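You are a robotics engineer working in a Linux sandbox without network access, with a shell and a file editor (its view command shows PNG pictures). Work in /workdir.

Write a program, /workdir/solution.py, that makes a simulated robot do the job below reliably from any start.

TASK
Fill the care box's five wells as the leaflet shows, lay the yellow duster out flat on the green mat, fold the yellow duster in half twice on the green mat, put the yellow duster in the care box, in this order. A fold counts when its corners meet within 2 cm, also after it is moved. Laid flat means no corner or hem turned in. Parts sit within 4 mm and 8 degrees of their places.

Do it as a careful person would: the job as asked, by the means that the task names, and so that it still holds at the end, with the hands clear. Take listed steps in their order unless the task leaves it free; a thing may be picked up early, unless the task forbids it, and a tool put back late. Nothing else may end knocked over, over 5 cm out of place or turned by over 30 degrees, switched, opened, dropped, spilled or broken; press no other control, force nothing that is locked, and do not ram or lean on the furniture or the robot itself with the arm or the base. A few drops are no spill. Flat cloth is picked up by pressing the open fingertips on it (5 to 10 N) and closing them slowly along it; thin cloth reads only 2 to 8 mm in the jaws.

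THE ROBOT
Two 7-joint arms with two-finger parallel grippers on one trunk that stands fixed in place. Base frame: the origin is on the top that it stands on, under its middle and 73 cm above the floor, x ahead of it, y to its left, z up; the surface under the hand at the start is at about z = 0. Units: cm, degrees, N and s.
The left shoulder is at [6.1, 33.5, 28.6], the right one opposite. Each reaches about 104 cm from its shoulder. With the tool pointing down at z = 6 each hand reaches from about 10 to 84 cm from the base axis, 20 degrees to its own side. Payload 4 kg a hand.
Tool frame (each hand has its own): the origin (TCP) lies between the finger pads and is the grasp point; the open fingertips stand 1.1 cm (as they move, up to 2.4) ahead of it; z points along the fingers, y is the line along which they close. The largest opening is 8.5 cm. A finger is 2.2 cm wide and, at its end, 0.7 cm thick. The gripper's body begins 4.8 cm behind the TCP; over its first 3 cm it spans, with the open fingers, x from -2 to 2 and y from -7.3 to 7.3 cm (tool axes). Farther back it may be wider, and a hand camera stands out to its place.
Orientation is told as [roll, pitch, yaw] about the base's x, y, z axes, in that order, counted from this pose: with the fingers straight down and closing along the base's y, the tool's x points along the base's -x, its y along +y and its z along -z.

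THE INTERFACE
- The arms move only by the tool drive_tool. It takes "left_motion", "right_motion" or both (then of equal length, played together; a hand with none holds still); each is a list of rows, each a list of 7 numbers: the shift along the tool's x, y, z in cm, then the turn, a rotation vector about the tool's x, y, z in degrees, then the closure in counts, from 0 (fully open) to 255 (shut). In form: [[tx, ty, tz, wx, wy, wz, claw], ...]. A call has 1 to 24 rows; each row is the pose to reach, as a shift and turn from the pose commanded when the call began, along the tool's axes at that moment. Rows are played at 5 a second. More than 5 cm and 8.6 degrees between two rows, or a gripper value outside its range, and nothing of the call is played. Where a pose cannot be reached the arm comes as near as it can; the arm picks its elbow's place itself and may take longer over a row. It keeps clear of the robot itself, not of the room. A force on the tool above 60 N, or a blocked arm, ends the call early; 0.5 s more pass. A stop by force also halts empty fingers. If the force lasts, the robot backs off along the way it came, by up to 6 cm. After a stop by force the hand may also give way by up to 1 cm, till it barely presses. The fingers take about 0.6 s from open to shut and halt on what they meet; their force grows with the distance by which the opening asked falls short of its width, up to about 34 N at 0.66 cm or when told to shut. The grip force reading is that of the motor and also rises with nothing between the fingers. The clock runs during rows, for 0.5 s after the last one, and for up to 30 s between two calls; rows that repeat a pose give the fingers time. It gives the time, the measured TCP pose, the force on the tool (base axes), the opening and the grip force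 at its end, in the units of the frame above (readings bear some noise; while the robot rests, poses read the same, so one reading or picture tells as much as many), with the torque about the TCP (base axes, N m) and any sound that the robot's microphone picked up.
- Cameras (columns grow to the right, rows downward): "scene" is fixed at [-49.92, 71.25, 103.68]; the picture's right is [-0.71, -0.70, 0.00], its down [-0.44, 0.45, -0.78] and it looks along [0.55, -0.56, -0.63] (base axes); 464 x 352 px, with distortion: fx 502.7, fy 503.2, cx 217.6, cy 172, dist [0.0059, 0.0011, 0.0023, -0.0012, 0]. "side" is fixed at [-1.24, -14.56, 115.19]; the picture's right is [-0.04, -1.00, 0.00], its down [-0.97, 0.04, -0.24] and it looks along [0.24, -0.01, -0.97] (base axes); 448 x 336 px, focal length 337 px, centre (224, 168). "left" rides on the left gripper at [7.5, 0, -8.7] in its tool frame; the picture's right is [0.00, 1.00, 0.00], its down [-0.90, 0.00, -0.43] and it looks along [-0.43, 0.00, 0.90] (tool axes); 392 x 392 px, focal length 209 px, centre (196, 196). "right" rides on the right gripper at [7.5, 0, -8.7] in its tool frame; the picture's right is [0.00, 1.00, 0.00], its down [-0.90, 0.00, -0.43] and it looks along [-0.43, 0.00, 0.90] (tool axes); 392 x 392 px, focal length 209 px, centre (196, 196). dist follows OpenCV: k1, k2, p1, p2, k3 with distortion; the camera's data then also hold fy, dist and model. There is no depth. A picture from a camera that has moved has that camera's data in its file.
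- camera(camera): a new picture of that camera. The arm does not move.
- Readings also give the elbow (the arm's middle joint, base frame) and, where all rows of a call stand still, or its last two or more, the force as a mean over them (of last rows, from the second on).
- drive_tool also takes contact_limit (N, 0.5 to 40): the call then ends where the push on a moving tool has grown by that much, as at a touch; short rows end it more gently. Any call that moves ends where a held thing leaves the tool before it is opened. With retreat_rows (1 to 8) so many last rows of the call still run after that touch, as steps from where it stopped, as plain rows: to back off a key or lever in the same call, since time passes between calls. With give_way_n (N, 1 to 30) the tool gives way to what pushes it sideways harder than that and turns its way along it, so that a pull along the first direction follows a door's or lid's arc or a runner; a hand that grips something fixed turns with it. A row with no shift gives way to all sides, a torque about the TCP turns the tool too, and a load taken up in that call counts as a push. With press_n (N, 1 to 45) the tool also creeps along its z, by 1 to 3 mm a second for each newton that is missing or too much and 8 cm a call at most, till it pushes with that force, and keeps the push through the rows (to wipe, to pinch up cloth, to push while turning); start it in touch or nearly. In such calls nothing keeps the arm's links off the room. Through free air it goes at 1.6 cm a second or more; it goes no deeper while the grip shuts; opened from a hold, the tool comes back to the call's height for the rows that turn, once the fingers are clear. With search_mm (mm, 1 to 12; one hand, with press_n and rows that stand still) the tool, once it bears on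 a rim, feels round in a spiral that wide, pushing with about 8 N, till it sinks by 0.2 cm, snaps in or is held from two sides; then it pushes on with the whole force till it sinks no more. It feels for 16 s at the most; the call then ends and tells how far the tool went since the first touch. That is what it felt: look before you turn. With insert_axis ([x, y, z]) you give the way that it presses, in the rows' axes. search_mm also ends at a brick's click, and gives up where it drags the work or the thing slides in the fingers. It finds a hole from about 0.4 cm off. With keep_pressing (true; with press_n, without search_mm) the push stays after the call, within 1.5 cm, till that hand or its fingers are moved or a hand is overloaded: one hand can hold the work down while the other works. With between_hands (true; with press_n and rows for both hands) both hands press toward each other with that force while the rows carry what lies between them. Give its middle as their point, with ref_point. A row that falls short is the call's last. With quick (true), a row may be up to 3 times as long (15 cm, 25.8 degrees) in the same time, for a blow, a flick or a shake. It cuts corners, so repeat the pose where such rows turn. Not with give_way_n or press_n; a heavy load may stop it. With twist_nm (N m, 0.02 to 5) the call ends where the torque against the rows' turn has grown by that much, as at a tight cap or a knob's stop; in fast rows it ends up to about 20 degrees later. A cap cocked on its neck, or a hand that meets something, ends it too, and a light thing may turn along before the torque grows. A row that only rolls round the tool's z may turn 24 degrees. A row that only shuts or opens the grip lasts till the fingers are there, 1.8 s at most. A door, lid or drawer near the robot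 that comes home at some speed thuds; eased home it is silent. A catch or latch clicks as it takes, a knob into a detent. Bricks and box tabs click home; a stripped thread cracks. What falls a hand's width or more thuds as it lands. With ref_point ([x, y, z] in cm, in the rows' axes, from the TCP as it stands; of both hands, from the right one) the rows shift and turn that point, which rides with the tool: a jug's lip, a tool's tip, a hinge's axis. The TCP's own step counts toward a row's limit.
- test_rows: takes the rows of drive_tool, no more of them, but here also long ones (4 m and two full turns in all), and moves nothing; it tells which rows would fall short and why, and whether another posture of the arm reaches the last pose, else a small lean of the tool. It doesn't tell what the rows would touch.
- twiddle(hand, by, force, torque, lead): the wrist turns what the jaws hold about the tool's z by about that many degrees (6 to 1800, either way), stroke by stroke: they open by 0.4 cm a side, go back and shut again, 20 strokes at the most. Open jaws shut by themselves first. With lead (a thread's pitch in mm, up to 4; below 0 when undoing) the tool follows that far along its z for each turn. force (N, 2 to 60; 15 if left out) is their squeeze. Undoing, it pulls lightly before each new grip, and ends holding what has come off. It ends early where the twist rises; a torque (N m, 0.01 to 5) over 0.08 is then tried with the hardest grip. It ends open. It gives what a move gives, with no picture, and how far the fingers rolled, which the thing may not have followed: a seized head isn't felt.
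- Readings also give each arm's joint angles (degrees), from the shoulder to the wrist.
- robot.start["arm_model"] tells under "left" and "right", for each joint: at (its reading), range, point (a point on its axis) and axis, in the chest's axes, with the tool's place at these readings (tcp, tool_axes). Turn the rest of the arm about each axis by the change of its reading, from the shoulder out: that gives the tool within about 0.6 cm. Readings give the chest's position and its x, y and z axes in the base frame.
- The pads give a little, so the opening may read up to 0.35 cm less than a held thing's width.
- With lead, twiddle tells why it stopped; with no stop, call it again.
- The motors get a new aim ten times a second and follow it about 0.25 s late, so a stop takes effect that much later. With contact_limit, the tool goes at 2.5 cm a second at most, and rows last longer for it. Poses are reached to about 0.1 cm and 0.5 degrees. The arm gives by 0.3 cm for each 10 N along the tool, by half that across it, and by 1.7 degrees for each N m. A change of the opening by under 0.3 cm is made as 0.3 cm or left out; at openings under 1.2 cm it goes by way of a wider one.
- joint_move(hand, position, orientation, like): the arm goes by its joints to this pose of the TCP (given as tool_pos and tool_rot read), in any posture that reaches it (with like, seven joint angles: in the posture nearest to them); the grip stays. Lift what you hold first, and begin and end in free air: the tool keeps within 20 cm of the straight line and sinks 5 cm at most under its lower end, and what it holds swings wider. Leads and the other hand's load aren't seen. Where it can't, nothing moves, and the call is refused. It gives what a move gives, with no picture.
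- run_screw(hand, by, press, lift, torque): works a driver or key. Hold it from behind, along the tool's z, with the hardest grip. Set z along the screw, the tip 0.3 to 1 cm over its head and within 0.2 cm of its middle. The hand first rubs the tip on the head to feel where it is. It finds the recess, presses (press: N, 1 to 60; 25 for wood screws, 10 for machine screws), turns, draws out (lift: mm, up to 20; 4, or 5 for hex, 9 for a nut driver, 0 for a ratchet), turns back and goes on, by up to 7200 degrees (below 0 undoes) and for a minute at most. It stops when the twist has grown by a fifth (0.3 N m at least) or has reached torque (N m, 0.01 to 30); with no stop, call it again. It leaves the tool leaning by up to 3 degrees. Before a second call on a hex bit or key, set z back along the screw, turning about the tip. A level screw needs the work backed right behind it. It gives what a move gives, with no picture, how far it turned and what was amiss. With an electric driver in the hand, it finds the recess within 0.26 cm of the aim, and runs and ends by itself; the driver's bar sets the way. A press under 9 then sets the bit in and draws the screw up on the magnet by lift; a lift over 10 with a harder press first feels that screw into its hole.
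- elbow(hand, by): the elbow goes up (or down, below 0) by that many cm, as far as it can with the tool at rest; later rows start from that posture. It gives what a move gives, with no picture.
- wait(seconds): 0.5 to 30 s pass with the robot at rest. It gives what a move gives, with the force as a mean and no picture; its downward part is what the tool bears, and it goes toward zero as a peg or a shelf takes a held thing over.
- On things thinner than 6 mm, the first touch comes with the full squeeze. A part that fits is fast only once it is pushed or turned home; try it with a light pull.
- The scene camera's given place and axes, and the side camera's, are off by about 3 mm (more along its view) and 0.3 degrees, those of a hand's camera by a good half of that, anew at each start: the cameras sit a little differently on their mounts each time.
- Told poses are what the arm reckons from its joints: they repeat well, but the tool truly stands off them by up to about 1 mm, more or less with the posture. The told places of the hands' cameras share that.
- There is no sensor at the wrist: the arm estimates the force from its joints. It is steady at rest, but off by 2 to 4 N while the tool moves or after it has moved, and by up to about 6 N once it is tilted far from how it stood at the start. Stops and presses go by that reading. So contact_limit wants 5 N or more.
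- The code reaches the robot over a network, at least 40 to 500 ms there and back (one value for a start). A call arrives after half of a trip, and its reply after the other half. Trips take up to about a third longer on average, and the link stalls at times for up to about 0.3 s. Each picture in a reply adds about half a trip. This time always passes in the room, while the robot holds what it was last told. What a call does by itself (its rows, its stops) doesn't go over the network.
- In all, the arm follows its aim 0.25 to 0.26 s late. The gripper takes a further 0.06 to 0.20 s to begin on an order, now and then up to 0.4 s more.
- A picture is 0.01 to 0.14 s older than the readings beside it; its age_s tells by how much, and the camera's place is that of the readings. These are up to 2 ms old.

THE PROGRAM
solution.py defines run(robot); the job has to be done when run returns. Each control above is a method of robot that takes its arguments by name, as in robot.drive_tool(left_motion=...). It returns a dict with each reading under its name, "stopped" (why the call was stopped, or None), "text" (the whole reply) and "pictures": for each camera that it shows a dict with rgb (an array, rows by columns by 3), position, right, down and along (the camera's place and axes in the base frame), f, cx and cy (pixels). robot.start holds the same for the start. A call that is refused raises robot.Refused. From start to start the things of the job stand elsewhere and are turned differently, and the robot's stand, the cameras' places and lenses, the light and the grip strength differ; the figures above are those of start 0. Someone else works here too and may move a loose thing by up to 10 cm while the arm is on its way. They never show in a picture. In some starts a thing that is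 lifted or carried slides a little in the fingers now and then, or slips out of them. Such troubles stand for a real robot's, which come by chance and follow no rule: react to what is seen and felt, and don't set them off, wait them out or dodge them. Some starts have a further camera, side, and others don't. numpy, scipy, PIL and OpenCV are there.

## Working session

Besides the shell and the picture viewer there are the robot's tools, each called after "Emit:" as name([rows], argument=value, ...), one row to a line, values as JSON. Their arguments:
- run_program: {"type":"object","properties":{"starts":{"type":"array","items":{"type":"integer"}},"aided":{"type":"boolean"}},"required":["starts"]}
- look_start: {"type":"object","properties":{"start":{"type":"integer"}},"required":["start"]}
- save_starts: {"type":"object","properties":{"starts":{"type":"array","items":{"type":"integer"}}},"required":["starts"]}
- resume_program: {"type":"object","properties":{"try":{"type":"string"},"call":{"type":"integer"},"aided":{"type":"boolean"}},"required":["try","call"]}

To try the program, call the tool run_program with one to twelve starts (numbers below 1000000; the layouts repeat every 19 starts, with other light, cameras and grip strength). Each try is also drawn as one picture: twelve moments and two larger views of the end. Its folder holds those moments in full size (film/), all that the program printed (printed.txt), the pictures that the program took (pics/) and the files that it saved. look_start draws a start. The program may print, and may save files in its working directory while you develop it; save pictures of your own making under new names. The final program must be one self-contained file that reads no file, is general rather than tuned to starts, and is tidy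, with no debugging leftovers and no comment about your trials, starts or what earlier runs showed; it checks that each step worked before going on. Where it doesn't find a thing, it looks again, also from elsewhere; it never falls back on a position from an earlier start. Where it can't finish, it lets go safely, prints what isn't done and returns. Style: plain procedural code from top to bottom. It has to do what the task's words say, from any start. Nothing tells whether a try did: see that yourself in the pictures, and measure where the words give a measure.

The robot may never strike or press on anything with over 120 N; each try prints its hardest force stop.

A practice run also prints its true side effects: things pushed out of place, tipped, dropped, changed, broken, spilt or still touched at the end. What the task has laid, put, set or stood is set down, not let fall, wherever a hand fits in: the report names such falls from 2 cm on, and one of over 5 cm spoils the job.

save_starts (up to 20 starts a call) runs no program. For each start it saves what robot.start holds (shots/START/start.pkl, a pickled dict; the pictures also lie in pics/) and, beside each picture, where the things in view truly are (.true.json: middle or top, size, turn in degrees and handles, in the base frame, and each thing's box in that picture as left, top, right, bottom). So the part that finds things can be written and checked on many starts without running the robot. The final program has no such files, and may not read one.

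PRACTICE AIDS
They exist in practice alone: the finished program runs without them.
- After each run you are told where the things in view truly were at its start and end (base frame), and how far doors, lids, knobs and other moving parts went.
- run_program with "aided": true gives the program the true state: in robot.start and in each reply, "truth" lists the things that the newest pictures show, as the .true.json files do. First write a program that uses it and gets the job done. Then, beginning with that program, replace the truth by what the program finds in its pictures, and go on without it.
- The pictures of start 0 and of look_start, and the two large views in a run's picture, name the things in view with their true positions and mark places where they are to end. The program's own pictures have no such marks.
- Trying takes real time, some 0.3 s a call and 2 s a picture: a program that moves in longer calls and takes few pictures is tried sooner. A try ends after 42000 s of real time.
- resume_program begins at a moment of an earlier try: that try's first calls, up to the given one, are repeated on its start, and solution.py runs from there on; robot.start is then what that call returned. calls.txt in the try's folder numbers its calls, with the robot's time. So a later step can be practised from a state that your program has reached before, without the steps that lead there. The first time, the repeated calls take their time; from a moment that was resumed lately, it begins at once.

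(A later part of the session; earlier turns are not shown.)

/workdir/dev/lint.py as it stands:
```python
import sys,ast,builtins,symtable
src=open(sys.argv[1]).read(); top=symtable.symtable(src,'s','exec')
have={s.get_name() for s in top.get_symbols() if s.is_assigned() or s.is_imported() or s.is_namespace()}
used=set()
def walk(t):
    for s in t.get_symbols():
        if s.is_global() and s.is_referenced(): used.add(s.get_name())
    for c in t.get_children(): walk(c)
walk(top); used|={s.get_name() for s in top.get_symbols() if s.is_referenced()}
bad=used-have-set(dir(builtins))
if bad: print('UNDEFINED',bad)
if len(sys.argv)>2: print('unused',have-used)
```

```bash
cd /workdir; cp bak/s_068/solution.py solution.py; python3 dev/lint.py solution.py; cat s/parts.py
```

```text
# ---------------------------------------------------------------- planning a part's move

def body(name, middle, axes):
    return middle + SKINS[name, 0.8][0] @ axes.T


def obstacles(but=None):
    """Points on what a hand must keep off: the robot's feet and mast, the box, the leaflet and the other parts."""
    points = [ring(ORIGIN, 4.8, z) for z in (2, 5)] + [frame([-2.5, 0], 0, 17.5, 5, z) for z in (8, 11)]
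    points += [ring([-0.3 * z, 0], 2.5, 10 + z, 8) for z in range(0, 50, 3)]
    points += [ring(s, 6.0, z, 24) for s in SHOULDER.values() for z in range(2, 36, 2)]
    centre, yaw = S['box']
    points += [frame(centre, yaw, BOX_LENGTH - d, BOX_WIDTH - d, BOX_RIM, 0.5) for d in (0, 2 * BOX_WALL)]
    points += [frame(centre + WELL_ROW * way(yaw), yaw, INSERT_WIDTH, BOX_WIDTH - 2, WELL_TOP)]
    points += [body(name, pose[:3], part_axes(pose)[0])[::2] for name, pose in S['parts'].items() if name != but]
    return np.vstack(points + [leaflet()])


def leaflet():
    return in_box([[15 + 0.35 * z, y, z] for y in range(-26, 17, 3) for z in range(3, 28, 3)])


def in_box(points):
    centre, yaw = S['box']
    return centre + np.asarray(points, float) @ turn(UP, yaw).T


def well_mouth(index):
    return in_box([WELL_ROW, (*WELLS, SLOT)[index][0], WELL_TOP])


def clearance(p, R, gap, points):
    """Least distance from the points and the table to the fingers, the gripper, its camera and the wrist."""
    q = (points[np.linalg.norm(points - p + 12 * R[:, 2], axis=1) < 24] - p) @ R
    q[:, 1] = np.abs(q[:, 1])
    tip = np.interp(gap, [4, 8.5], [TIP, 1.1])
    boxes = np.array([[-1.1, gap / 2, tip - 3.8, 1.1, gap / 2 + 0.75, tip],
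                      [-1.4, gap / 2, -4.8, 1.4, gap / 2 + 2.6, tip - 3.4],
                      [-2, 0, -9, 2, 7.3, -4.8], [-4.2, 0, -WRIST, 4.2, 4.6, -7.8], [0, 0, -14, 10.5, 3, -7.2]])
    outside = np.maximum(boxes[:, None, :3] - q, q - boxes[:, None, 3:])
    apart = np.linalg.norm(np.maximum(outside, 0), axis=2) + np.minimum(outside.max(axis=2), 0)
    above_table = p[2] + np.minimum(boxes[2:, :3] * R[2], boxes[2:, 3:] * R[2]).sum(axis=1).min() - 0.6
    return float(np.min(apart - [[0], [0.2], [0.5], [1], [1]], initial=min(5, above_table)))


def hand_cost(hand, p, R, gap, points, need):
    """What speaks against going straight down to a pose; infinite if the hand cannot."""
    reach = min(slack(hand, p + z * UP, R) for z in (0, 12))
    room = min(clearance(p + z * UP, R, gap, points) for z in (0, 3, 9)) if reach >= 0 else -1
    if room < need:
        return np.inf
    wrist = p - WRIST * R[:, 2]
    crossing = max(0, 32 - dist(wrist, SHOULDER[other(hand)]))
    return 4 * max(0, 3 - reach) + 15 * max(0, need + 1 - room) + 0.04 * abs(posture(hand, p, R)[0][6]) + 2 * crossing


def stands(name, pose):
    up = part_axes(pose)[0, 2, 2]
    return (abs(up) if name == 'cork' else up) > 0.97


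def grips(name, pose, tilt):
    """Tool poses that grip a part as it stands or lies, each with the width that the jaws span."""
    size, A = PARTS[name]['size'], part_axes(pose)[0]
    on_end = abs(A[2, 2]) > 0.97
    if name == 'cork':
        lines = [(heading(A[:, k]) + s, size[k]) for k in (0, 1) for s in (90, -90) if abs(A[2, k]) < 0.5]
    else:
        lines = [(pose[3] + a, size[0]) for a in range(0, 360, 15 if on_end else 180)]
    if abs(A[2, 2]) < 0.2 and size[2] < 7.5:
        lines += [(pose[3] + a, size[2]) for a in (90, -90)]
    below = 1.15 * np.cos(np.radians(tilt)) + 1.1 * abs(np.sin(np.radians(tilt)))
    found = []
    for yaw, width in lines:
        if on_end:
            pad = pose[:3] + (PARTS[name]['bare'] + below - size[2] / 2) * UP
        else:
            pad = pose[:3] + 0.5 * A[:, 2] * (name != 'cork' and abs(way(yaw) @ A[:, 2]) > 0.1)
            pad[2] = max(pad[2] - 0.2, floor_under(pad[None])[0] + 0.35 + below)
        found.append((pad - (TIP - 1.15) * downward(yaw, tilt)[:, 2], downward(yaw, tilt), width))
    return found


def staging_spot():
    return at(S['mat'][0], MAT_TOP) - turn(UP, S['mat'][1]) @ [6, 11, 0]


def raising_costs(name, points):
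    """For a part that lies on the mat with its top toward each heading: what speaks against gripping it to stand it up."""
    p = staging_spot() + 2.8 * UP
    costs = np.array([min(hand_cost(hand, p, downward(a + 180, 50), 6, points, 0.3) for hand in HANDS)
                      for a in range(0, 360, 15)])
    costs = np.minimum(costs, np.roll(costs, 12)) if name == 'cork' else costs
    return np.maximum(costs, np.maximum(np.roll(costs, 1), np.roll(costs, -1)) / 2)


def best_put(hand, name, hold, goal, points, raising=None):
    """The cheapest (cost, pose) in which a hand sets a held part down: in a well, or standing or lying on the mat."""
    offset, relative, width = hold
    upright = np.degrees(np.arctan2(relative[0, 2], -relative[2, 2]))
    upright = wrap(2 * upright) / 2 if name == 'cork' else upright
    if abs(relative[1, 2]) > 0.5:
        tilts = (0,) if goal == 'lie' else ()
    else:
        tilts = (wrap(upright + 90), wrap(upright - 90)) if goal == 'lie' else (upright,)
    foot = at(well_mouth(goal), BOX_WALL) if isinstance(goal, int) else staging_spot()
    best = (np.inf, None)
    for tilt in (t for t in tilts if abs(t) < 61):
        for yaw in range(0, 360, 15):
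            R = downward(S['box'][1] + yaw, tilt)
            A = R @ relative
            askance = abs(A[:, 0] @ way(S['box'][1] + 90)) * (name == 'cork')
            if isinstance(goal, int) and askance > 0.1:
                continue
            cost = 0.5 * abs(tilt) + 0.3 * max(0, -tilt)
            cost += raising[round(heading(A[:, 2]) / 15) % 24] if goal == 'lie' else 6 * askance
            p = foot + half_height(name, A[None])[0] * UP - R @ offset
            if cost < best[0]:
                best = min(best, (cost + hand_cost(hand, p, R, width + 0.9, points, 0.1), (p, R)), key=lambda b: b[0])
    return best


def plan_moves(name, index, spare, need):
    """Ways to bring a part into its well, or a step nearer to that by way of the mat; the best first."""
    pose, points = S['parts'][name], obstacles(name)
    A, upright = part_axes(pose)[0], stands(name, pose)
    goals = {index: 0, 'stand': 30} if upright else {'stand': 0, 'lie': 60}
    raising = None if upright else raising_costs(name, points)
    plans = []
    for tilt in (0, 10, -10, 20, -20, 30, -30, 40, -40, 50, -50, 60):
        if upright and len(plans) > 5 and 0.7 * abs(tilt) > sorted(plan['cost'] for plan in plans)[2]:
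            break
        for hand in HANDS:
            takes = [(hand_cost(hand, p, R, min(width + spare, 8.5), points, need), p, R, width)
                     for p, R, width in grips(name, pose, tilt)]
            for cost, p, R, width in sorted(takes, key=lambda take: take[0])[:2 if len(takes) > 6 else 6]:
                hold = ((pose[:3] - p) @ R, R.T @ A, width)
                for goal, detour in goals.items() if cost < np.inf else ():
                    more, put = best_put(hand, name, hold, goal, points, raising)
                    if more < np.inf:
                        plans.append(dict(cost=cost + more + detour + 0.2 * abs(tilt), hand=hand, tilt=tilt, goal=goal,
                                          take=(p, R), put=put, hold=hold, gap=min(width + spare, 8.5)))
                    if more < 20 and cost < 20:
                        break
    return sorted(plans, key=lambda plan: plan['cost'])


def carry_way(name, plan, lead):
    """Waypoints for the loaded hand, as low as is clear of everything; lead is the arm's way to the part."""
    hand, (offset, relative, width) = plan['hand'], plan['hold']
    points = obstacles(name)
    tree, load = spatial.cKDTree(points), body(name, offset, relative)[::3]
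    choices = sorted(((rise, bow) for rise in np.arange(2.5, 15, 1.25) for bow in (0, 6, -6, 12, -12, 20, -20)),
                     key=lambda c: c[0] + 0.2 * abs(c[1]))
    refusals = 0
    for rise, bow in choices:
        z = max(plan['take'][0][2], plan['put'][0][2]) + rise
        ends = raised(plan['take'], z), raised(plan['put'], z)
        for p, R in route(hand, *ends, bow, 24)[::-1]:
            carried = p + load @ R.T
            if (carried[:, 2].min() < 1.5 or tree.query(carried, distance_upper_bound=1.3)[0].min() < 1.3
                    or slack(hand, p, R) < -1 or clearance(p, R, width, points) < 0.8):
                break
        else:
            path = [ends[0]] + route(hand, *ends, bow)
            if reachable({hand: lead + path + [plan['put']]}):
                return path
            refusals += 1
            if refusals == 4:
                break
    return None


def hover(hand, pose):
    """Goes by the joints to a place well above a pose. Returns whether the arm did."""
    return any(repose(hand, raised(pose, z)) for z in (26, 22, 18))


def choose_move(name, index):
    """The best plan for a part that the arm can follow, with the other hand parked. Where it has no way, it goes by its joints."""
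    for by_joints, spare, need in ((False, 2.2, 0.3), (True, 2.2, 0.3), (False, 1.0, -0.4), (True, 1.0, -0.4)):
        failures = {hand: 0 for hand in HANDS}
        for plan in plan_moves(name, index, spare, need):
            hand = plan['hand']
            if failures[hand] < 4:
                park(other(hand))
                if by_joints:
                    move({hand: [raised(S['aim'][hand], 26)]})
                    lead = hover(hand, plan['take']) and reachable({hand: [plan['take']]}) and [plan['take']]
                else:
                    lead = free_way(hand, plan['take'])
                plan['way'] = lead and carry_way(name, plan, lead)
                log('PLAN', name, hand, plan['goal'], 'cost %.0f tilt %d w %.1f' % (plan['cost'], plan['tilt'], plan['hold'][2]), plan['take'][0], round(lean_and_yaw(plan['take'][1])[1]), round(lean_and_yaw(plan['put'][1])[1]), by_joints, bool(lead), plan['way'] and plan['way'][4][0])  #D
                if plan['way'] or lead and by_joints:
                    return plan
                failures[hand] += 1
    return None


# ---------------------------------------------------------------- looking round

def view(hand, eye, yaw=0):
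    """A picture from a hand's camera at about eye, or None if the arm does not get there."""
    pose = eye_pose(hand, eye, yaw)
    if pose is None:
        return None
    if dist(S['aim'][other(hand)][0], pose[0]) < 36:
        park(other(hand))
    return picture(hand, 'view') if travel(hand, pose) else None


def views_of(place, height):
    """Pictures of a place from several sides, one at a time."""
    for side, yaw in ((0, 0), (12, 30), (-12, -30), (0, -70), (0, 70)):
        eye = np.array([max(place[0] + 8, 24), place[1] + side, height])
        for hand in sorted(HANDS, key=lambda h: abs(dist(eye, SHOULDER[h]) - 45)):
            pic = view(hand, eye, yaw)
            if pic:
                yield pic
                break


def search_part(name, place):
    """Looks for a part round a place, then all over the table, and notes where it and the loose ones near it are."""
    box = S['box'][0]
    for centre, height in ((place, 32), (box - [22, 0, 0], 44), (box - [22, -30, 0], 44), (box - [8, 24, 0], 44)):
        pics = []
        for pic in views_of(centre, height):
            pics.append(pic)
            pose = find_part(name, pics) if len(pics) > 1 else None
            if pose is not None:
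                S['parts'][name] = pose
                told(name)  #D
                for near in set(S['parts']) - S['seated'] - {name}:
                    pose = find_part(near, pics, S['parts'][near], 9, 0.45)
                    S['parts'][near] = S['parts'][near] if pose is None else pose
                return
            if len(pics) == 3:
                break
    raise Failed(f'the {name} is nowhere to be seen')


def first_look():
    """Finds the mat and the box. Returns the pictures."""
    pics = []
    for x, shift in ((36, 0), (30, 14), (42, -14)):
        move({h: [(np.array([x, measured(h)[0][1] + shift, 40.0]), S['aim'][h][1])] for h in HANDS}, hold=1)
        pics += [picture(hand, 'first') for hand in HANDS]
        S['mat'], S['box'] = find_mat(pics), find_box(pics)
        if S['mat'] and S['box']:
            return pics
    raise Failed('the mat or the box is nowhere to be seen')


def read_leaflet():
    """The well for each part, in the order of work. The sizes tell all but the two pots, whose order the leaflet shows."""
    for eye in ([0, -18, 30], [-2, -10, 30], [2, -20, 27]):
        R = downward(S['box'][1] + 180, -15)
        move({'right': [(in_box(eye) - R @ EYE, R)]}, hold=1)
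        pic = picture('right', 'leaflet')
        sheet = cover(pic, in_box([[15 + 0.35 * z, y, z] for y in (-25, 0) for z in (1, 25)])) & (pic['open'] > 0)
        tone = pic['tone']
        paper = np.median(tone[sheet & (tone[..., 1] >= np.percentile(tone[sheet][:, 1], 70))], axis=0)
        red, blue = ((tone - paper) @ np.float32(tint) for tint in ([1, -1, 0], [0, -1, 1]))
        spots = [blur(sheet * shade, 3) for shade in (-red - np.abs(blue), np.minimum(blue, -2 * red))]
        (_, green, _, at_green), (_, slate, _, at_blue) = (cv2.minMaxLoc(spot) for spot in spots)
        apart = np.subtract(at_green, at_blue)
        log('leaflet', green, slate, at_green, at_blue)  #D
        if min(green, slate) > 0.04 and 2 * abs(apart[1]) < abs(apart[0]) < 60:
            pots = ('green pot', 'blue pot')[::1 if apart[0] * (pic['right'] @ way(S['box'][1] + 90)) > 0 else -1]
            return {'jar': 1, 'bottle': 0, pots[0]: 2, pots[1]: 3, 'cork': 4}
    raise Failed('the leaflet cannot be read')


def survey(pics):
    """Brings both arms to their working posture and finds the parts."""
    move({'right': [(at(S['aim']['right'][0] - [10, 0, 0], 38), downward(180))]})
    for hand, y in (('right', -25), ('left', 15)):
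        pose = eye_pose(hand, np.array([31, y, 46]), 0)
        if not repose(hand, pose):
            park(other(hand))
            repose(hand, pose)
        pics.append(picture(hand, 'survey'))
    poses = {name: find_part(name, pics) for name in PARTS}
    S['parts'] = {name: pose for name, pose in poses.items() if pose is not None}
    for name in S['parts']: told(name)  #D
    for name in set(PARTS) - set(S['parts']):
        search_part(name, in_box([-22, -8, 0]))


# ---------------------------------------------------------------- filling the wells

def take_part(name, plan):
    """Checks from close by that the part is where planned, and grips it. Returns whether the hand holds it."""
    hand, (p, R), width = plan['hand'], plan['take'], plan['hold'][2]
    was = S['parts'][name]
    above = raised(plan['take'], was[2] + half_height(name, part_axes(was))[0] + 5)
    travel(hand, above)
    stay([hand], [0])
    pic = picture(hand, 'over_' + name[:3])
    pose = find_part(name, [pic], was, 13, 0.4)
    if pose is None or abs(wrap(pose[4] - was[4])) > 35:
        log('NOT THERE', name, was, pose)  #D
        search_part(name, was)
        pose = S['parts'][name]
        if dist(pose, was) > 0.9 or abs(wrap(pose[4] - was[4])) > 35:
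            return False
        park(other(hand))
        travel(hand, above)
    elif was[4] % 90:
        pose = climb(lambda guesses: rate(name, [pic], guesses)[0], was, [0.4, 0.4, 0, 5, 0, 0], 3)[0]
    S['parts'][name] = pose
    told(name)  #D
    p, R, spanned = min(grips(name, pose, plan['tilt']), key=lambda grip: np.linalg.norm(grip[1] - R))
    if dist(pose, was) > 0.9 or spanned != width or np.linalg.norm(R - plan['take'][1]) > 0.35:
        log('MOVED', name, was, pose)  #D
        return False
    plan['take'], plan['hold'] = (p, R), ((pose[:3] - p) @ R, R.T @ part_axes(pose)[0], width)
    settle(hand, (at(p, S['aim'][hand][0][2]), R, claw(plan['gap'])))
    if move({hand: [(p, R)]}, step=0.5, contact_limit=10):
        stay([hand], [claw(width + 0.8), SHUT, SHUT])
        show(hand, 'gripped')  #D
        if abs(reading(hand, 'finger_gap') - width) < 0.5:
            return True
    let_go(hand, plan['gap'])
    return False


def let_go(hand, gap):
    stay([hand], [claw(gap)] * 6, [0, 0, 1.5, 4, 7, 10])


def holds_part(hand, width):
    return reading(hand, 'finger_gap') > width - 0.7


def set_down(hand, pose, width):
    p, R = pose
    move({hand: [(p + 1.5 * UP, R)]}, step=2.5, hold=1)
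    move({hand: [(p - 0.8 * UP, R)]}, step=0.25, contact_limit=6)
    show(hand, 'staged')  #D
    let_go(hand, width + 1.6)


def set_on_mat(name, plan):
    (p, R), (offset, relative, width) = plan['put'], plan['hold']
    set_down(plan['hand'], plan['put'], width)
    A = R @ relative
    tilt = 90 * round(np.degrees(np.arccos(np.clip(A[2, 2], -1, 1))) / 90)
    if tilt == 90:
        angles = [heading(A[:, 2]), 90, 90 * (name == 'cork' and abs(A[2, 1]) > 0.7)]
    else:
        angles = [heading(A[:, 0]) * (name == 'cork'), 0, 0]
    S['parts'][name] = resting(name, np.array([[*(p + R @ offset), *angles]]))[0]


def refit_box(pic, hidden=False):
    """Notes the box's place from a close picture. Returns its pose (x, y, yaw, rise), or None if it is not there."""
    for name in S['seated']:
        pose = S['parts'][name]
        hidden = hidden | cover(pic, body(name, pose[:3], 1.1 * part_axes(pose)[0]))
    box, contrast = fit_box(pic, [*S['box'][0][:2], S['box'][1]], 0.5, hidden)
    log('box', box, 'contrast %.2f' % contrast, (true('care box') or {}).get('centre'))  #D
    if contrast < 0.35:
        return None
    S['box'] = at(box, 0), float(box[2])
    return box


def seat(name, index):
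    return np.array([*at(well_mouth(index), BOX_WALL + PARTS[name]['size'][2] / 2), S['box'][1], 0, 0])


def aim_at_well(name, plan):
    """The pose that sets the held part's foot in its well's mouth, from one picture of both; None if the box has gone."""
    hand, (offset, relative, width) = plan['hand'], plan['hold']
    p, R = measured(hand)
    pic = picture(hand, 'held_' + name[:3])
    box = refit_box(pic, cover(pic, p + body(name, offset, 1.15 * relative) @ R.T))
    if box is None:
        return None
    middle, A = fit_held(name, pic, p + R @ offset + box[3] * UP, R @ relative, R)
    axis = A[:, 2] * np.sign(A[2, 2])
    foot = (middle - axis * PARTS[name]['size'][2] / 2 - p) @ R
    log('held', S['guess'])  #D
    if axis[2] < np.cos(np.radians(2.5)):
        R = turn(np.cross(axis, UP), np.degrees(np.arccos(axis[2]))) @ R
    if name == 'cork':
        R = turn(UP, wrap(2 * (box[2] - heading(A[:, 0]))) / 2) @ R
    return well_mouth(plan['goal']) + box[3] * UP - R @ foot, R


def insert(name, plan):
    """Lowers a held part into its well, feeling round for the mouth if it meets the rim. Returns whether it is in."""
    hand, (p, R), width = plan['hand'], plan['put'], plan['hold'][2]
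    depth = WELL_TOP - BOX_WALL
    probes = 0.15 * np.array([i * way(0) + j * way(60) for i in range(-4, 5) for j in range(-2, 3)])
    probes = probes[np.argsort(np.linalg.norm(probes * [1, 1.6, 0], axis=1))]
    for height, tries in ((4, 9), (2.5, 9), (5, 23)):
        settle(hand, (p + (depth + height) * UP, R))
        target = holds_part(hand, width) and aim_at_well(name, plan)
        if not target:
            return False
        mouth, R = target
        p = mouth - depth * UP
        for probe in probes[:tries] @ turn(UP, lean_and_yaw(R)[1]).T:
            settle(hand, (mouth + probe + 0.8 * UP, R), step=1.5)
            t = true(NAMES[name]); log('probe', probe, t and np.array(t['centre']) - true('care box')['centre'] - [WELL_ROW, (*WELLS, SLOT)[plan['goal']][0], 0])  #D
            move({hand: [(p + probe - 0.5 * UP, R)]}, step=0.25, contact_limit=6)
            sunk = mouth[2] - measured(hand)[0][2]
            log('sunk %.2f' % sunk, reading(hand, 'wrist_force'))  #D
            if not holds_part(hand, width):
                return False
            if sunk > 1.2:
                return True
            stay([hand], [SHUT], [0.6])
    return False


def move_part(name, index):
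    """One grip's worth of bringing a part to its well."""
    plan = choose_move(name, index)
    if plan is None:
        search_part(name, S['parts'][name])
        plan = choose_move(name, index)
    if plan is None:
        raise Failed(f'no hand can take the {name} where it is')
    hand, width = plan['hand'], plan['hold'][2]
    if not take_part(name, plan):
        return
    if plan['way']:
        move({hand: [raised(S['aim'][hand], plan['way'][0][0][2])] + plan['way'][1:]}, step=2.5)
    else:
        move({hand: [raised(S['aim'][hand], 26)]}, step=2.5)
        if not hover(hand, plan['put']):
            return set_down(hand, plan['take'], width)
    if holds_part(hand, width) and plan['goal'] == index and insert(name, plan):
        let_go(hand, width + 0.9)
        S['parts'][name] = seat(name, index)
        S['seated'].add(name)
    elif not holds_part(hand, width):
        log('LOST', name)  #D
        place = measured(hand)[0]
        let_go(hand, 8.5)
        search_part(name, place)
    elif plan['goal'] == index:
        put_back(name, plan)
    else:
        set_on_mat(name, plan)


def put_back(name, plan):
    """Stands a part that would not go in on the mat, and finds the box anew."""
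    hand = plan['hand']
    plan['take'], plan['put'] = S['aim'][hand], best_put(hand, name, plan['hold'], 'stand', obstacles(name))[1]
    move({hand: [raised(plan['take'], 20)] + route(hand, raised(plan['take'], 20), raised(plan['put'], 20))}, step=2.5)
    set_on_mat(name, plan)
    for pic in views_of(S['box'][0] - [8, 0, 0], 44):
        box = find_box([pic])
        if box:
            S['box'] = box
            return
    raise Failed('the box is nowhere to be seen')


def unseated(wells):
    """The parts that no picture shows standing in their wells."""
    doubtful = set(wells)
    for count, pic in enumerate(views_of(in_box([WELL_ROW + 4, 0, 0]), 32)):
        refit_box(pic)
        for name in list(doubtful):
            gain, seen = rate(name, [pic], seat(name, wells[name]) + np.outer([0, 2.2], np.eye(6)[2]))
            log('seat', name, gain, seen)  #D
            if gain[0] > max(2 + 0.2 * seen[0], 0.9 * gain[1]):
                doubtful.remove(name)
        if not doubtful or count == 2:
            break
    return doubtful


def fill_wells():
    pics = first_look()
    wells = read_leaflet()
    survey(pics)
    for _ in range(2):
        for name, index in wells.items():
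            for _ in range(12):
                if name not in S['seated']:
                    move_part(name, index)
            if name not in S['seated']:
                raise Failed(f'the {name} does not go into its well')
        S['seated'] -= unseated(wells)
        if len(S['seated']) == len(wells):
            return
        for name in set(wells) - S['seated']:
            search_part(name, S['parts'][name])
    raise Failed('a part does not stay in its well')
```

```bash
cd /workdir; cat s/fold.py s/main.py s/vision.py
```

```text
# ---------------------------------------------------------------- folding and stowing the duster

STRIP, PACKET = (31.8, 15.8, 32.0, 15.7), (16.2, 16.15, 16.55, 15.55)       # sides after one fold and after two


def crease_way(end, toward, length):
    """Places through which a hanging crease goes, so that the hems below it brush the mat before they come down."""
    return [at(end - s * way(toward), z) for s, z in ((28, length + 2.3), (27, length + 0.5), (10, length - 4.1), (3, 2.6), (0, end[2]))]


def lay_crease(plan, trail):
    """Lifts the pinched duster, so that its halves hang together, and lays it down with that crease leading."""
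    du('ridge')  #D
    swing(plan['grips'], plan['lift'], step=3.2, hold=1)
    du('hang')  #D
    lay(plan['grips'], plan['lay'], plan.get('slant', 0))
    du('laid')  #D
    S.update(held=[measured(hand)[0] for hand in HANDS], trail=trail)


def fold_once(outline):
    """Folds the flat duster across. The middle of each side is measured from the hem that was not pinched."""
    far_left, near_left, near_right, far_right = corners(outline)
    sense = -np.sign(way(S['trail'])[0])
    left, right = ((far + near) / 2 + unit(far - near) * (sense * max(0, SIDE - dist(far, near)) / 2 - 0.25)
                   for far, near in ((far_left, near_left), (far_right, near_right)))
    inward, closing = 2 * unit(right - left), heading(left - right) - 90
    spots = {'left': (on_cloth(left + inward), closing, 5), 'right': (on_cloth(right - inward), closing, 5)}
    reach = max(11, NEAREST + 34 - S['mat'][0][0])
    plan = first_reached((plan for x, y in ((reach, -3), (reach - 0.7, -1.5), (reach, 1)) for margin in (6, 9)
                          for plan in lay_plans(spots, crease_way(on_mat(x, y, 1.1), 0, 14.3), wrap(-closing), 0.2, margin)), 4.6)
    if plan and take_cloth(plan['poses'], (left + right) / 2, 4.6, 10):
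        lay_crease(plan, 180)
        release(HANDS, 5)
    return look_at_duster(on_mat(reach - 6.4, -2), 38, tag='fold1')


def crease_plan(left, right, yaw, more):
    """The plan by which two hands that face each other fold the strip."""
    middle, places = at(left + right, 0) / 2, crease_way(on_mat(4.6, -8, 2.4), -90, 12.7)
    return dict(cost=0, slant=42, grips={'left': (at(left - middle, 0), yaw), 'right': (at(right - middle, 0), yaw + 180)},
                lift=[(place, spin, more) for place, spin, _ in lift_keys(middle, places[0], -yaw)],
                lay=[(place, -yaw, more) for place in places[1:]])


def look_at_arch(back):
    """From the right fingertips: how far ahead the hem rests on the mat, and how far the strip reaches to either side."""
    pic, (p, R) = picture('right', 'arch'), measured('right')
    steps, asides = np.arange(-6, 6, 0.1), np.arange(-16, 16.01, 0.1)
    places = at(p + TIP * R[:, 2], 0.4) + steps[:, None, None] * back + asides[:, None] * np.cross(UP, back)
    cloth = sample(yellow(pic['rgb'].astype(np.float32)) * pic['open'], project(pic, places)) > 0.5
    covered = asides[cloth[steps < 4].sum(axis=0) > 2]
    hem = min(steps[cloth[:, np.abs(np.abs(asides) - 5.5) < 1.5].sum(axis=1) > 2], default=6)
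    log('ARCH hem %.1f' % hem, covered[[0, -1]] if len(covered) else None)  #D
    return hem, min(covered, default=0), max(covered, default=SIDE)


def take_arch(back):
    """Raises the arch till it stands, and shuts the right hand on both its layers. Returns the shift that this took."""
    hem, low, high = look_at_arch(back)
    for _ in range(3):
        if high - low > 26.6:
            stay(['left'], [SHUT] * 4, [0.5, 1, 1, 1])
            hem, low, high = look_at_arch(back)
    p, R = S['aim']['right']
    shift = np.clip(hem + 1.9, -1, 3.8) * back + np.clip(0.35 * (low + high), -0.7, 0.25) * np.cross(UP, back)
    move({'right': [(p + shift - z * UP, R) for z in (0, 0.5)]}, step=1.5, hold=1)
    stay(['right'], [claw(4), claw(2.5), claw(1.3), SHUT, SHUT])
    return shift


def fold_again(outline):
    """Folds the strip in half. Returns how it lies then, and how unevenly it was held.

    The left hand pinches the crease and draws it up and back. That raises both layers of the open side in an arch
    between the open fingers of the right hand, which takes it by its faces.
    """
    far_left, near_left, near_right, far_right = corners(outline)
    far, near = (far_left + far_right) / 2, (near_left + near_right) / 2
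    yaw = heading(far - near)
    back, aside, axes = way(yaw), way(yaw + 90), downward(yaw + 180, -20)
    left, right = at(far - 1.25 * back + 0.65 * aside, 0.5), at(near + 1.8 * back + 0.4 * aside, 1.2)
    poses = {'left': at_tips(left, downward(yaw, -9)), 'right': at_tips(right, axes)}
    plan = dict(crease_plan(left, right, yaw, 0), poses=poses)
    if reach_down(plan, 4.4) or repose('right', (poses['right'][0] + [-4, -20, 20], axes)) and reach_down(plan, 4.4):
        move({'right': [(*poses['right'], claw(6.5))]}, hold=1)
        picture('left', 'down_l')  #D
        if take_cloth({'left': poses['left']}, far, 4.4, 7, TWO_LAYERS):
            picture('left', 'ridge_l')  #D
            p, R = measured('left')
            left, right = p + TIP * R[:, 2], right + 2.7 * back
            move({'left': [at_tips(at(left + draw * back, 6), downward(yaw, -17)) for draw in (0, 2.2)],
                  'right': [at_tips(right + draw * back, axes) for draw in (-2, 0)]}, step=1.5, hold=1)
            du('arch')  #D
            shift = take_arch(back)
            if holds_cloth(HANDS):
                uneven = abs(sum(look_at_arch(back)[1:])) + (reading('right', 'finger_gap') < TWO_LAYERS)
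                log('UNEVEN %.1f' % uneven, [reading(h, 'finger_gap') for h in HANDS])  #D
                lay_crease(crease_plan(left + 2.2 * back, right + shift, yaw, 0.2 + 0.7 * shift @ back), 90)
                log('GAPS', [reading(h, 'finger_gap') for h in HANDS]); picture('right', 'laid_r')  #D
                release(HANDS, 4)
                return look_at_duster(on_mat(3, -4, 0.7), 30, 'right', tag='fold2'), uneven
        release(HANDS, 4)
    return look_at_duster(on_mat(4, -2), 42, tag='fold2'), SIDE


def misfit(outline, sides):
    """By how much an outline differs from that of layers which lie on each other, beyond what is usual."""
    found, cuts = measures(outline)
    return max(np.abs(found - sides).max() - 0.9, cuts.max() - 0.97)


def trail(outline, places, tag):
    """Takes the packet by the middle of its second crease and trails it through places, which also squares its layers."""
    _, _, near_right, far_right = corners(outline)
    yaw = heading(far_right - near_right)
    place = on_cloth((far_right + near_right) / 2 + 0.85 * way(yaw + 90), 3)
    plan = dict(cost=0, poses={'right': leaning('right', place, yaw, 7 * way(yaw - 90))}, grips={'right': (ORIGIN, yaw)},
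                lift=[(at(place, 6), 0, 0)], lay=[(p, S['box'][1] - yaw, 0) for p in places])
    if reach_down(plan, 3.1):
        pinch(['right'], 3.1, 8, {'right': way(yaw + 90)})
        du('taken'); picture('right', 'ridge_s')  #D
        if reading('right', 'finger_gap') > 0.34:
            swing(plan['grips'], plan['lift'] + plan['lay'], step=2.5)
            du('carried'); picture('right', 'carried')  #D
            place = places[-1]
        release(['right'], 5)
    return look_at_duster(at(place + 6 * way(90), floor_under(place[None])[0] + 0.55), 32, 'right', tag=tag)


def lies_in_box(outline):
    local = (outline - in_box([3.1, 0, 0])) @ turn(UP, S['box'][1])
    return (np.abs(local[:, :2]) < [10.3, 11.9]).all()


def allowance():
    """The misfit to put up with. It grows as the time for beginning again runs out."""
    return np.interp(PATIENCE - S['last']['clock'], [200, 300, 900], [1, 0.25, 0])


def stow(shape):
    """Trails the folded duster into the box. Returns how it lies then."""
    for _ in range(3):
        if lies_on_mat(shape['outline']) and misfit(shape['outline'], PACKET) < allowance() + 0.2:
            shape = trail(shape['outline'], [in_box([3.1, y, z]) for y, z in ((10, 8), (0, 7), (-4, 4), (-6, 2.4))], 'stow')
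            pairs('stow')  #D
    return shape


def put_duster_away():
    """Spreads, folds and stows the duster. Where a step goes wrong it begins again with the spreading."""
    shape = look_at_duster(on_mat(-8, 33), 46, tag='heap')
    S.update(held=[], trail=90)
    while True:
        S['done'] = 1
        outline = spread(shape)
        log('RESULT flat')  #D
        S['done'] = 2
        shape = fold_once(outline)
        pairs('fold1'); log('MISFIT %.2f' % misfit(shape['outline'], STRIP))  #D
        if misfit(shape['outline'], STRIP) > allowance():
            continue
        shape, uneven = fold_again(shape['outline'])
        pairs('fold2'); log('MISFIT %.2f' % misfit(shape['outline'], PACKET))  #D
        if max(misfit(shape['outline'], PACKET), uneven - 1.05) < allowance():
            shape = stow(shape)
            log('MISFIT %.2f' % misfit(shape['outline'], PACKET))  #D
            if lies_in_box(shape['outline']) and misfit(shape['outline'], PACKET) < allowance() + 0.35:
                if max(misfit(shape['outline'], PACKET) - 0.35, uneven - 1.05) > 0.3:
                    raise Failed('the duster is in the box, but its corners seem not to meet')
                return
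        S['held'] = list(corners(shape['outline'])[[0, 2, 3]])


# ---------------------------------------------------------------- the job

STEPS = ('fill the wells', 'lay the duster out flat', 'fold it twice', 'put it in the box')


def let_go_safely():
    """Lowers whatever a hand still holds till it rests, opens the hand and lifts it clear."""
    for hand in HANDS:
        p, R = S['aim'][hand] = measured(hand)
        gap = reading(hand, 'finger_gap')
        if S['claw'][hand] == SHUT and gap > THIN:
            move({hand: [(at(p, TIP + 1), R)]}, step=0.5, contact_limit=6)
            let_go(hand, min(gap + 2, 8.5))
        move({hand: [raised(S['aim'][hand], 20)]})


def run(robot):
    begin(robot)
    try:
        fill_wells()
        put_duster_away()
        log('DONE')  #D
    except (Failed, robot.Refused) as trouble:
        log('FAILED', trouble)  #D
        print(f"Not done: {', '.join(STEPS[S['done']:])} ({trouble}).")
        let_go_safely()
# ---------------------------------------------------------------- seeing

MAST = (((-3.8, -3.8, 4), (3.8, 3.8, 8)), ((-11, -2.7, 8), (6.5, 2.7, 11)),
        *(((-0.3 * z - 4, -2.2, 10 + z), (-0.3 * z + 2.5, 2.2, 15 + z)) for z in range(0, 30, 5)))


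def project(pic, points):
    d = np.asarray(points, float) - pic['position']
    depth = np.maximum(d @ pic['along'], 0.5)
    return np.stack([pic['cx'] + pic['f'] * (d @ pic['right']) / depth,
                     pic['cy'] + pic['f'] * (d @ pic['down']) / depth], axis=-1)


def sample(image, uv):
    """Values of an image at a table of picture positions; 0 outside."""
    uv = (uv - 0.5).astype(np.float32)
    return cv2.remap(image, uv[..., 0], uv[..., 1], cv2.INTER_LINEAR)


def blur(image, sigma):
    return cv2.GaussianBlur(image, (0, 0), sigma)


def between(x, low, high, soft):
    return np.clip(np.minimum(x - low, high - x) / soft + 0.5, 0, 1)


def cover(pic, points):
    """The part of a picture that a convex thing with these points covers."""
    mask, ahead = np.zeros(pic['rgb'].shape[:2], np.uint8), points[(points - pic['position']) @ pic['along'] > 0]
    if len(ahead):
        cv2.fillConvexPoly(mask, cv2.convexHull(project(pic, ahead).astype(np.int32)), 1)
    return mask > 0


def corners_of(low, high):
    return np.array([[x, y, z] for x in (low[0], high[0]) for y in (low[1], high[1]) for z in (low[2], high[2])])


def balanced(pic, hand):
    """A hand camera's picture without its colour cast, which the grey gripper at the foot of its first picture tells."""
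    rows, columns = pic['rgb'].shape[:2]
    grey = np.median(pic['rgb'][-rows // 7:, 3 * columns // 8:5 * columns // 8].reshape(-1, 3), axis=0) / [1.04, 1, 1.01] + 1
    gains = S['gains'].setdefault(hand, np.clip(grey[1] / grey, 0.85, 1.18))
    return dict(pic, rgb=np.minimum(pic['rgb'] * gains, 255 * gains.min()).astype(np.float32))


def study(pic, pose, gap):
    """Adds to a hand camera's picture how much each pixel looks like each material, and where the robot hides the view."""
    rgb = pic['rgb'].astype(np.float32)
    pic['tone'] = tone = np.log(blur(rgb, 0.7) + 8)
    red, blue, light = tone[..., 0] - tone[..., 1], tone[..., 2] - tone[..., 1], tone[..., 1]
    shade = np.clip(70 * np.log(rgb[..., 1] + 8) - 140, 0, 255).astype(np.uint8)
    speckle = blur(cv2.medianBlur(cv2.absdiff(shade, cv2.medianBlur(shade, 7)), 5).astype(np.float32), 1)
    tan = between(blur(red + blue, 1), -0.3, 0.075, 0.06) * between(blur(red - blue, 1), 0.12, 0.8, 0.1)
    gold = between(red, -0.08, 0.47, 0.08) * between(blue, -3, -0.38, 0.12)
    glare = between(red, -0.05, 0.07, 0.04) * between(light, 5.15, 9, 0.2) * np.interp(blue, [-0.25, -0.1, 0.04, 0.08], [1, 0.55, 0.55, 0])
    pic['maps'] = dict(
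        sage=between(red, -0.3, -0.06, 0.06) * between(blue, -0.2, 0.09, 0.06),
        blue=between(blue, 0.095, 0.6, 0.08) * between(red, -0.4, 0.04, 0.06),
        gold=np.maximum(gold, glare).astype(np.float32),
        amber=between(red, 0.33, 1.5, 0.1) * between(blue, -3, -0.24, 0.12),
        white=between(red + blue, -0.16, 0.05, 0.06) * between(red - blue, -0.08, 0.28, 0.08) * between(light, 4.5, 9, 0.4),
        black=between(red, -0.1, 0.1, 0.06) * between(blue, -0.08, 0.16, 0.06) * between(light, 0, 4.9, 0.5),
        cork=tan * between(speckle, 2.6, 99, 1.6) * between(blur(light, 1.5), 4.1, 9, 0.3),
        wood=tan * between(light, 4.7, 9, 0.3),
        green=between(red, -1, -0.25, 0.1) * between(blue, -0.4, 0.05, 0.06))
    tip = np.interp(gap, [4, 8.5], [TIP, 1.1])
    hidden = np.zeros(light.shape, bool)
    for s in (1, -1):
        for low, high in (((-1.2, s * gap / 2, tip - 3.8), (1.2, s * (gap / 2 + 0.9), tip + 0.1)),
                          ((-2, s * (gap / 2 + 0.2), -6), (1.7, s * 7.5, tip - 3.6)), ((-3, 0, -7), (2.2, s * 7.5, -4.8))):
            hidden |= cover(pic, corners_of(low, high) @ pose[1].T + pose[0])
    for low, high in MAST:
        hidden |= cover(pic, corners_of(low, high))
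    pic['open'] = (~hidden).astype(np.float32)
    return pic


def climb(score, start, steps, rounds=5):
    """Pattern search for the best of score, which rates a whole table of guesses at once."""
    best, steps = np.array(start, float), np.array(steps, float)
    free = np.flatnonzero(steps)
    moves = np.zeros((3 ** len(free), len(best)))
    moves[:, free] = np.array(list(np.ndindex(*[3] * len(free)))) - 1
    moves = moves[np.argsort(np.abs(moves).sum(axis=1), kind='stable')]
    moves = moves[np.abs(moves).sum(axis=1) <= 2]
    for _ in range(rounds):
        for _ in range(8):
            values = score(best + moves * steps)
            k = int(np.argmax(values))
            best = best + moves[k] * steps
            if k == 0:
                break
        steps = steps / 2
    return best, float(values[k])
```

```bash
cd /workdir; cat s/motion.py
```

```text
"""Fills the care box's wells, spreads the duster, folds it twice and puts it in the box."""
import cv2
import numpy as np
from scipy import ndimage, spatial
from scipy.spatial.transform import Rotation as Rot

UP = np.array([0.0, 0.0, 1.0])
HANDS = ('left', 'right')
SHOULDER = {'left': np.array([6.0, 33.0, 28.6]), 'right': np.array([6.0, -33.0, 28.6])}
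UPPER_ARM, FOREARM, WRIST = 42.1, 31.4, 30.95
TIP = 2.35                                  # fingertips ahead of the TCP, jaws half shut or less
EYE = np.array([7.5, 0.0, -8.7])            # hand camera in the tool frame
ZERO_POSE = np.diag([-1.0, 1.0, -1.0])
SHUT = 255

S = {}                                      # robot, newest readings, commanded poses, things found


class Failed(Exception):
    """A step could not be done."""


# ---------------------------------------------------------------- geometry

def unit(v):
    return np.asarray(v, float) / np.linalg.norm(v)


def wrap(angle):
    return (angle + 180) % 360 - 180


def heading(v):
    return float(np.degrees(np.arctan2(v[1], v[0])))


def way(angle):
    return np.array([np.cos(np.radians(angle)), np.sin(np.radians(angle)), 0.0])


def at(p, z):
    return np.array([p[0], p[1], z], float)


def dist(a, b):
    return float(np.hypot(a[0] - b[0], a[1] - b[1]))


def turn(axis, angle):
    return Rot.from_rotvec(unit(axis) * angle, degrees=True).as_matrix()


def downward(yaw, tilt=0):
    """Tool axes with the camera on the side yaw, the fingers tilted toward that side about their closing line."""
    c, s = np.cos(np.radians(tilt)), np.sin(np.radians(tilt))
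    return np.stack([c * way(yaw) + s * UP, way(yaw - 90), s * way(yaw) - c * UP], axis=1)


def lean_and_yaw(R):
    axis = np.cross(-UP, R[:, 2])
    size = np.linalg.norm(axis)
    lean = axis / size * np.arctan2(size, -R[2, 2]) if size > 1e-9 else axis
    return lean, heading(Rot.from_rotvec(-lean).apply(R[:, 0]))


def ring(centre, radius, z, count=16):
    a = np.linspace(0, 2 * np.pi, count, endpoint=False)
    return np.stack([centre[0] + radius * np.cos(a), centre[1] + radius * np.sin(a), np.full(count, float(z))], axis=1)


def frame(centre, yaw, length, width, z, step=1.0):
    """Points along the sides of a level rectangle, counterclockwise."""
    corners = [at(centre, z) + u * length / 2 * way(yaw) + v * width / 2 * way(yaw + 90)
               for u, v in ((1, 1), (-1, 1), (-1, -1), (1, -1), (1, 1))]
    return np.vstack([np.linspace(a, b, int(np.ceil(dist(a, b) / step)), endpoint=False)
                      for a, b in zip(corners, corners[1:])])


# ---------------------------------------------------------------- the arms

def posture(hand, p, R):
    """Elbow-up joint angles for a pose, and the distance from shoulder to wrist."""
    w = p - WRIST * R[:, 2] - SHOULDER[hand]
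    span = np.linalg.norm(w)
    a, b, d = UPPER_ARM, FOREARM, np.clip(span, 12, UPPER_ARM + FOREARM - 0.01)
    q1 = np.arctan2(w[1], w[0])
    q2 = np.arccos(w[2] / span) - np.arccos((a * a + d * d - b * b) / (2 * a * d))
    q4 = np.pi - np.arccos((a * a + b * b - d * d) / (2 * a * b))
    M = (turn(UP, np.degrees(q1)) @ turn([0, 1, 0], np.degrees(q2 + q4))).T @ R * [-1, -1, 1]
    q5, q6, q7 = np.arctan2(M[1, 2], M[0, 2]), np.arccos(np.clip(M[2, 2], -1, 1)), np.arctan2(M[2, 1], -M[2, 0])
    s = 1 if hand == 'left' else -1
    return np.degrees([-s * q1, q2, 0, q4, s * q5, q6, s * q7]), span


def slack(hand, p, R):
    """How far inside its comfortable range the arm is at a pose, in cm; below 0 when outside."""
    q, span = posture(hand, p, R)
    return min(span - 27.5, 70.5 - span, (105 - q[5]) / 3, (166 - abs(q[6])) / 8, (150 - abs(q[4])) / 8)


def reading(hand, name):
    return S['last'][hand + '_' + name]


def measured(hand):
    R = Rot.from_euler('xyz', reading(hand, 'tool_rot'), degrees=True).as_matrix() @ ZERO_POSE
    return np.array(reading(hand, 'tool_pos'), float), R


def claw(gap):
    return float(np.interp(gap, [0, 4.17, 5.24, 8.52], [229, 126.5, 100, 0]))


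def begin(robot):
    S.update(robot=robot, last=robot.start, gains={}, parts={}, seated=set(), done=0)
    if 'clock' not in robot.start: S['last'] = robot.wait(seconds=0.5)  #D
    S['aim'] = {hand: measured(hand) for hand in HANDS}
    S['claw'] = {hand: claw(reading(hand, 'finger_gap')) for hand in HANDS}


def rows_for(hand, path):
    """Rows for poses, counted from the commanded one; a turn past half a circle goes on the same way round."""
    (p0, R0), rows, spin = S['aim'][hand], [], np.zeros(3)
    for p, R, closure in path:
        short = Rot.from_matrix(R0.T @ R).as_rotvec(degrees=True)
        spin = min(short, short - 360 * short / max(np.linalg.norm(short), 1e-9), key=lambda v: np.linalg.norm(v - spin))
        rows.append([float(value) for value in (*R0.T @ (p - p0), *spin, closure)])
    return rows


def play(paths, **options):
    """Plays rows, given for each hand as (position, axes, closure). Returns whether all were reached.

    Rows count from the commanded pose. The note of that is set right whenever a hand has come to rest.
    """
    count = max(len(path) for path in paths.values())
    for k in range(0, count, 24):
        part = {hand: (path + path[-1:] * (count - len(path)))[k:k + 24] for hand, path in paths.items()}
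        reply = S['last'] = S['robot'].drive_tool(**{h + '_motion': rows_for(h, part[h]) for h in part}, **options)
        S['calls'] += 1  #D
        short = bool(reply['stopped']) or 'short' in reply['text']
        if short: log('SHORT', *[measured(h)[0] for h in part], ' '.join(l[:130] for l in said(reply) if 'allow a turn' not in l))  #D
        for hand, path in part.items():
            p, R, S['claw'][hand] = path[-1]
            here, axes = measured(hand)
            resting = len(path) > 1 and np.allclose(path[-2][0], p) and np.allclose(path[-2][1], R)
            if not short and 'press_n' not in options and np.linalg.norm(here - p) > 0.6: log('LAG', hand, p, here - p)  #D
            if 'press_n' in options and not reply['stopped']:
                p, R = here + 0.03 * options['press_n'] * axes[:, 2], axes
            elif short or resting:
                p, R = here, axes
            S['aim'][hand] = (p, R)
        if short:
            return False
    return True


def move(ways, step=4.5, hold=0, **options):
    """Moves the hands together through waypoints (position, axes[, closure])."""
    count = max(len(w) for w in ways.values())
    points = {hand: [(*S['aim'][hand], S['claw'][hand])] for hand in ways}
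    for hand, w in ways.items():
        for goal in w + w[-1:] * (count - len(w)):
            points[hand].append((goal[0], goal[1], goal[2] if len(goal) > 2 else points[hand][-1][2]))
    spins = {h: [Rot.from_matrix(a[1].T @ b[1]).as_rotvec() for a, b in zip(P, P[1:])] for h, P in points.items()}
    costs = [max(max(np.linalg.norm(P[i + 1][0] - P[i][0]) / step, np.degrees(np.linalg.norm(spins[h][i])) / 8, 1e-3)
                 for h, P in points.items()) for i in range(count)]
    ends = np.concatenate([[0], np.cumsum(costs)])
    paths = {hand: [] for hand in ways}
    for t in np.linspace(0, ends[-1], int(np.ceil(ends[-1])) + 1)[1:]:
        i = min(np.searchsorted(ends, t) - 1, count - 1)
        f = (t - ends[i]) / costs[i]
        for hand, P in points.items():
            R = P[i][1] @ Rot.from_rotvec(spins[hand][i] * f).as_matrix()
            paths[hand].append((P[i][0] + f * (P[i + 1][0] - P[i][0]), R, P[i + 1][2]))
    return play({hand: path + path[-1:] * hold for hand, path in paths.items()}, **options)


def stay(hands, closures, rises=None, **options):
    """Works the jaws on the spot, or straight above it."""
    rises = [0] * len(closures) if rises is None else rises
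    return play({h: [(S['aim'][h][0] + z * UP, S['aim'][h][1], c) for c, z in zip(closures, rises)] for h in hands},
                **options)


def settle(hand, pose, step=2.5):
    """Brings a hand to rest at a pose, as exactly as its readings tell."""
    for _ in range(3):
        move({hand: [pose]}, step=step, hold=2)
        if np.linalg.norm(S['aim'][hand][0] - pose[0]) < 0.06:
            break


def reachable(ways):
    """Whether the hands can go together through their poses."""
    S['calls'] += 1  #D
    try:
        text = S['robot'].test_rows(**{hand + '_motion': rows_for(hand, [(*pose[:2], 0) for pose in poses])
                                       for hand, poses in ways.items()})['text']
    except S['robot'].Refused as e:
        log('TEST REFUSED', e)  #D
        return False
    if 'short' in text: log('TEST', text[:200])  #D
    return 'short' not in text


def route(hand, start, goal, bow=0, count=8):
    """Waypoints on which the wrist swings round the shoulder and the last joint keeps off its stop, bowed sideways."""
    ends = []
    for p, R in (start, goal):
        w = p - WRIST * R[:, 2] - SHOULDER[hand]
        lean, yaw = lean_and_yaw(R)
        ends.append([np.hypot(w[0], w[1]), heading(w), p[2], wrap(yaw - heading(w)), *turn(UP, -heading(w)) @ lean])
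    poses = []
    for k, (radius, bearing, z, yaw, *lean) in enumerate(np.linspace(*ends, count + 1)[1:], 1):
        R = turn(UP, bearing) @ Rot.from_rotvec(lean).as_matrix() @ downward(yaw)
        aside = bow * np.sin(np.pi * k / count) * way(heading(goal[0] - start[0]) + 90)
        poses.append((at(SHOULDER[hand] + radius * way(bearing) + WRIST * R[:, 2] + aside, z), R))
    return poses


def raised(pose, z):
    return at(pose[0], max(pose[0][2], z)), pose[1]


def repose(hand, pose):
    """Goes to a pose by the joints, ending elbow-up. Returns whether the arm did."""
    p, R = pose
    angles = Rot.from_matrix(R @ ZERO_POSE).as_euler('xyz', degrees=True)
    try:
        S['last'] = S['robot'].joint_move(hand=hand, position=p.tolist(), orientation=angles.tolist(),
                                          like=posture(hand, p, R)[0].tolist())
    except S['robot'].Refused as e:
        log('REFUSED', hand, p, e)  #D
        return False
    S['calls'] += 1  #D
    S['last'] = S['robot'].wait(seconds=0.5)
    S['calls'] += 1  #D
    S['aim'][hand] = measured(hand)
    return np.linalg.norm(S['aim'][hand][0] - p) < 1.5


def askew(hand):
    """How far the joints have wandered from the elbow-up posture, in degrees."""
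    return np.abs(posture(hand, *measured(hand))[0] - reading(hand, 'joint angles')).max()


def straighten(hand):
    """Brings an arm whose hand is in free air back to the elbow-up posture, if it has wandered far from it."""
    if askew(hand) > 60:
        show(hand, 'ASKEW')  #D
        side = SHOULDER[hand] * [0, 1, 0] / 33
        places = [np.array([x, 0, z]) + y * side for x, y, z in ((42, 42, 34), (26, 68, 34), (50, 24, 36))]
        any(repose(hand, pose) for pose in [S['aim'][hand]] + [(p, downward(heading(p - SHOULDER[hand]))) for p in places])


def ways_to(hand, goal, height=16, count=8):
    """Lists of waypoints to a pose, clear of the leaflet and no lower than height on the way."""
    start = raised(S['aim'][hand], height)
    for bow in (0, 12, -12, 24, -24):
        path = route(hand, start, raised(goal, height), bow, count)
        if all(clearance(*pose, 8.5, leaflet()) > 0.5 for pose in path):
            yield [start] + path + [goal]


def free_way(hand, goal, height=16):
    """The first way to a pose that the arm can follow, or None."""
    return next((path for path in ways_to(hand, goal, height) if reachable({hand: path})), None)


def travel(hand, goal, height=16):
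    """Takes an empty hand to a pose, opening it on the way. Returns whether it got there."""
    path = free_way(hand, goal, height)
    if path and move({hand: path[:1] + [(*pose, 0) for pose in path[1:]]}):
        return True
    move({hand: [raised(S['aim'][hand], 26)]})
    stay([hand], [0])
    return repose(hand, raised(goal, 26)) and move({hand: [goal]})


def park(hand):
    """Takes a hand out of the other one's way."""
    p, yaw = ([36, 52, 30], 25) if hand == 'left' else ([24, -70, 32], -60)
    pose = np.array(p, float), downward(yaw)
    if np.linalg.norm(S['aim'][hand][0] - p) > 3:
        travel(hand, pose)
    straighten(hand)


def other(hand):
    return HANDS[hand == 'left']


def eye_pose(hand, eye, yaw, tilt=0):
    """The pose that puts a hand's camera at eye, or as near below it as the arm reaches."""
    for drop in range(0, 30, 2):
        for more in (0, 6, 12, 18, 24):
            R = downward(yaw, tilt + more)
            z = eye[2] - drop
            p = at(eye, z) - way(yaw) * z * np.tan(np.radians(more)) - R @ EYE
            if slack(hand, p, R) >= 0:
                return p, R
    return None


def picture(hand, tag=None):
    reply = S['robot'].camera(camera=hand)
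    keep(reply, hand, tag)  #D
    return study(balanced(reply['pictures'][hand], hand), measured(hand), reading(hand, 'finger_gap'))
```

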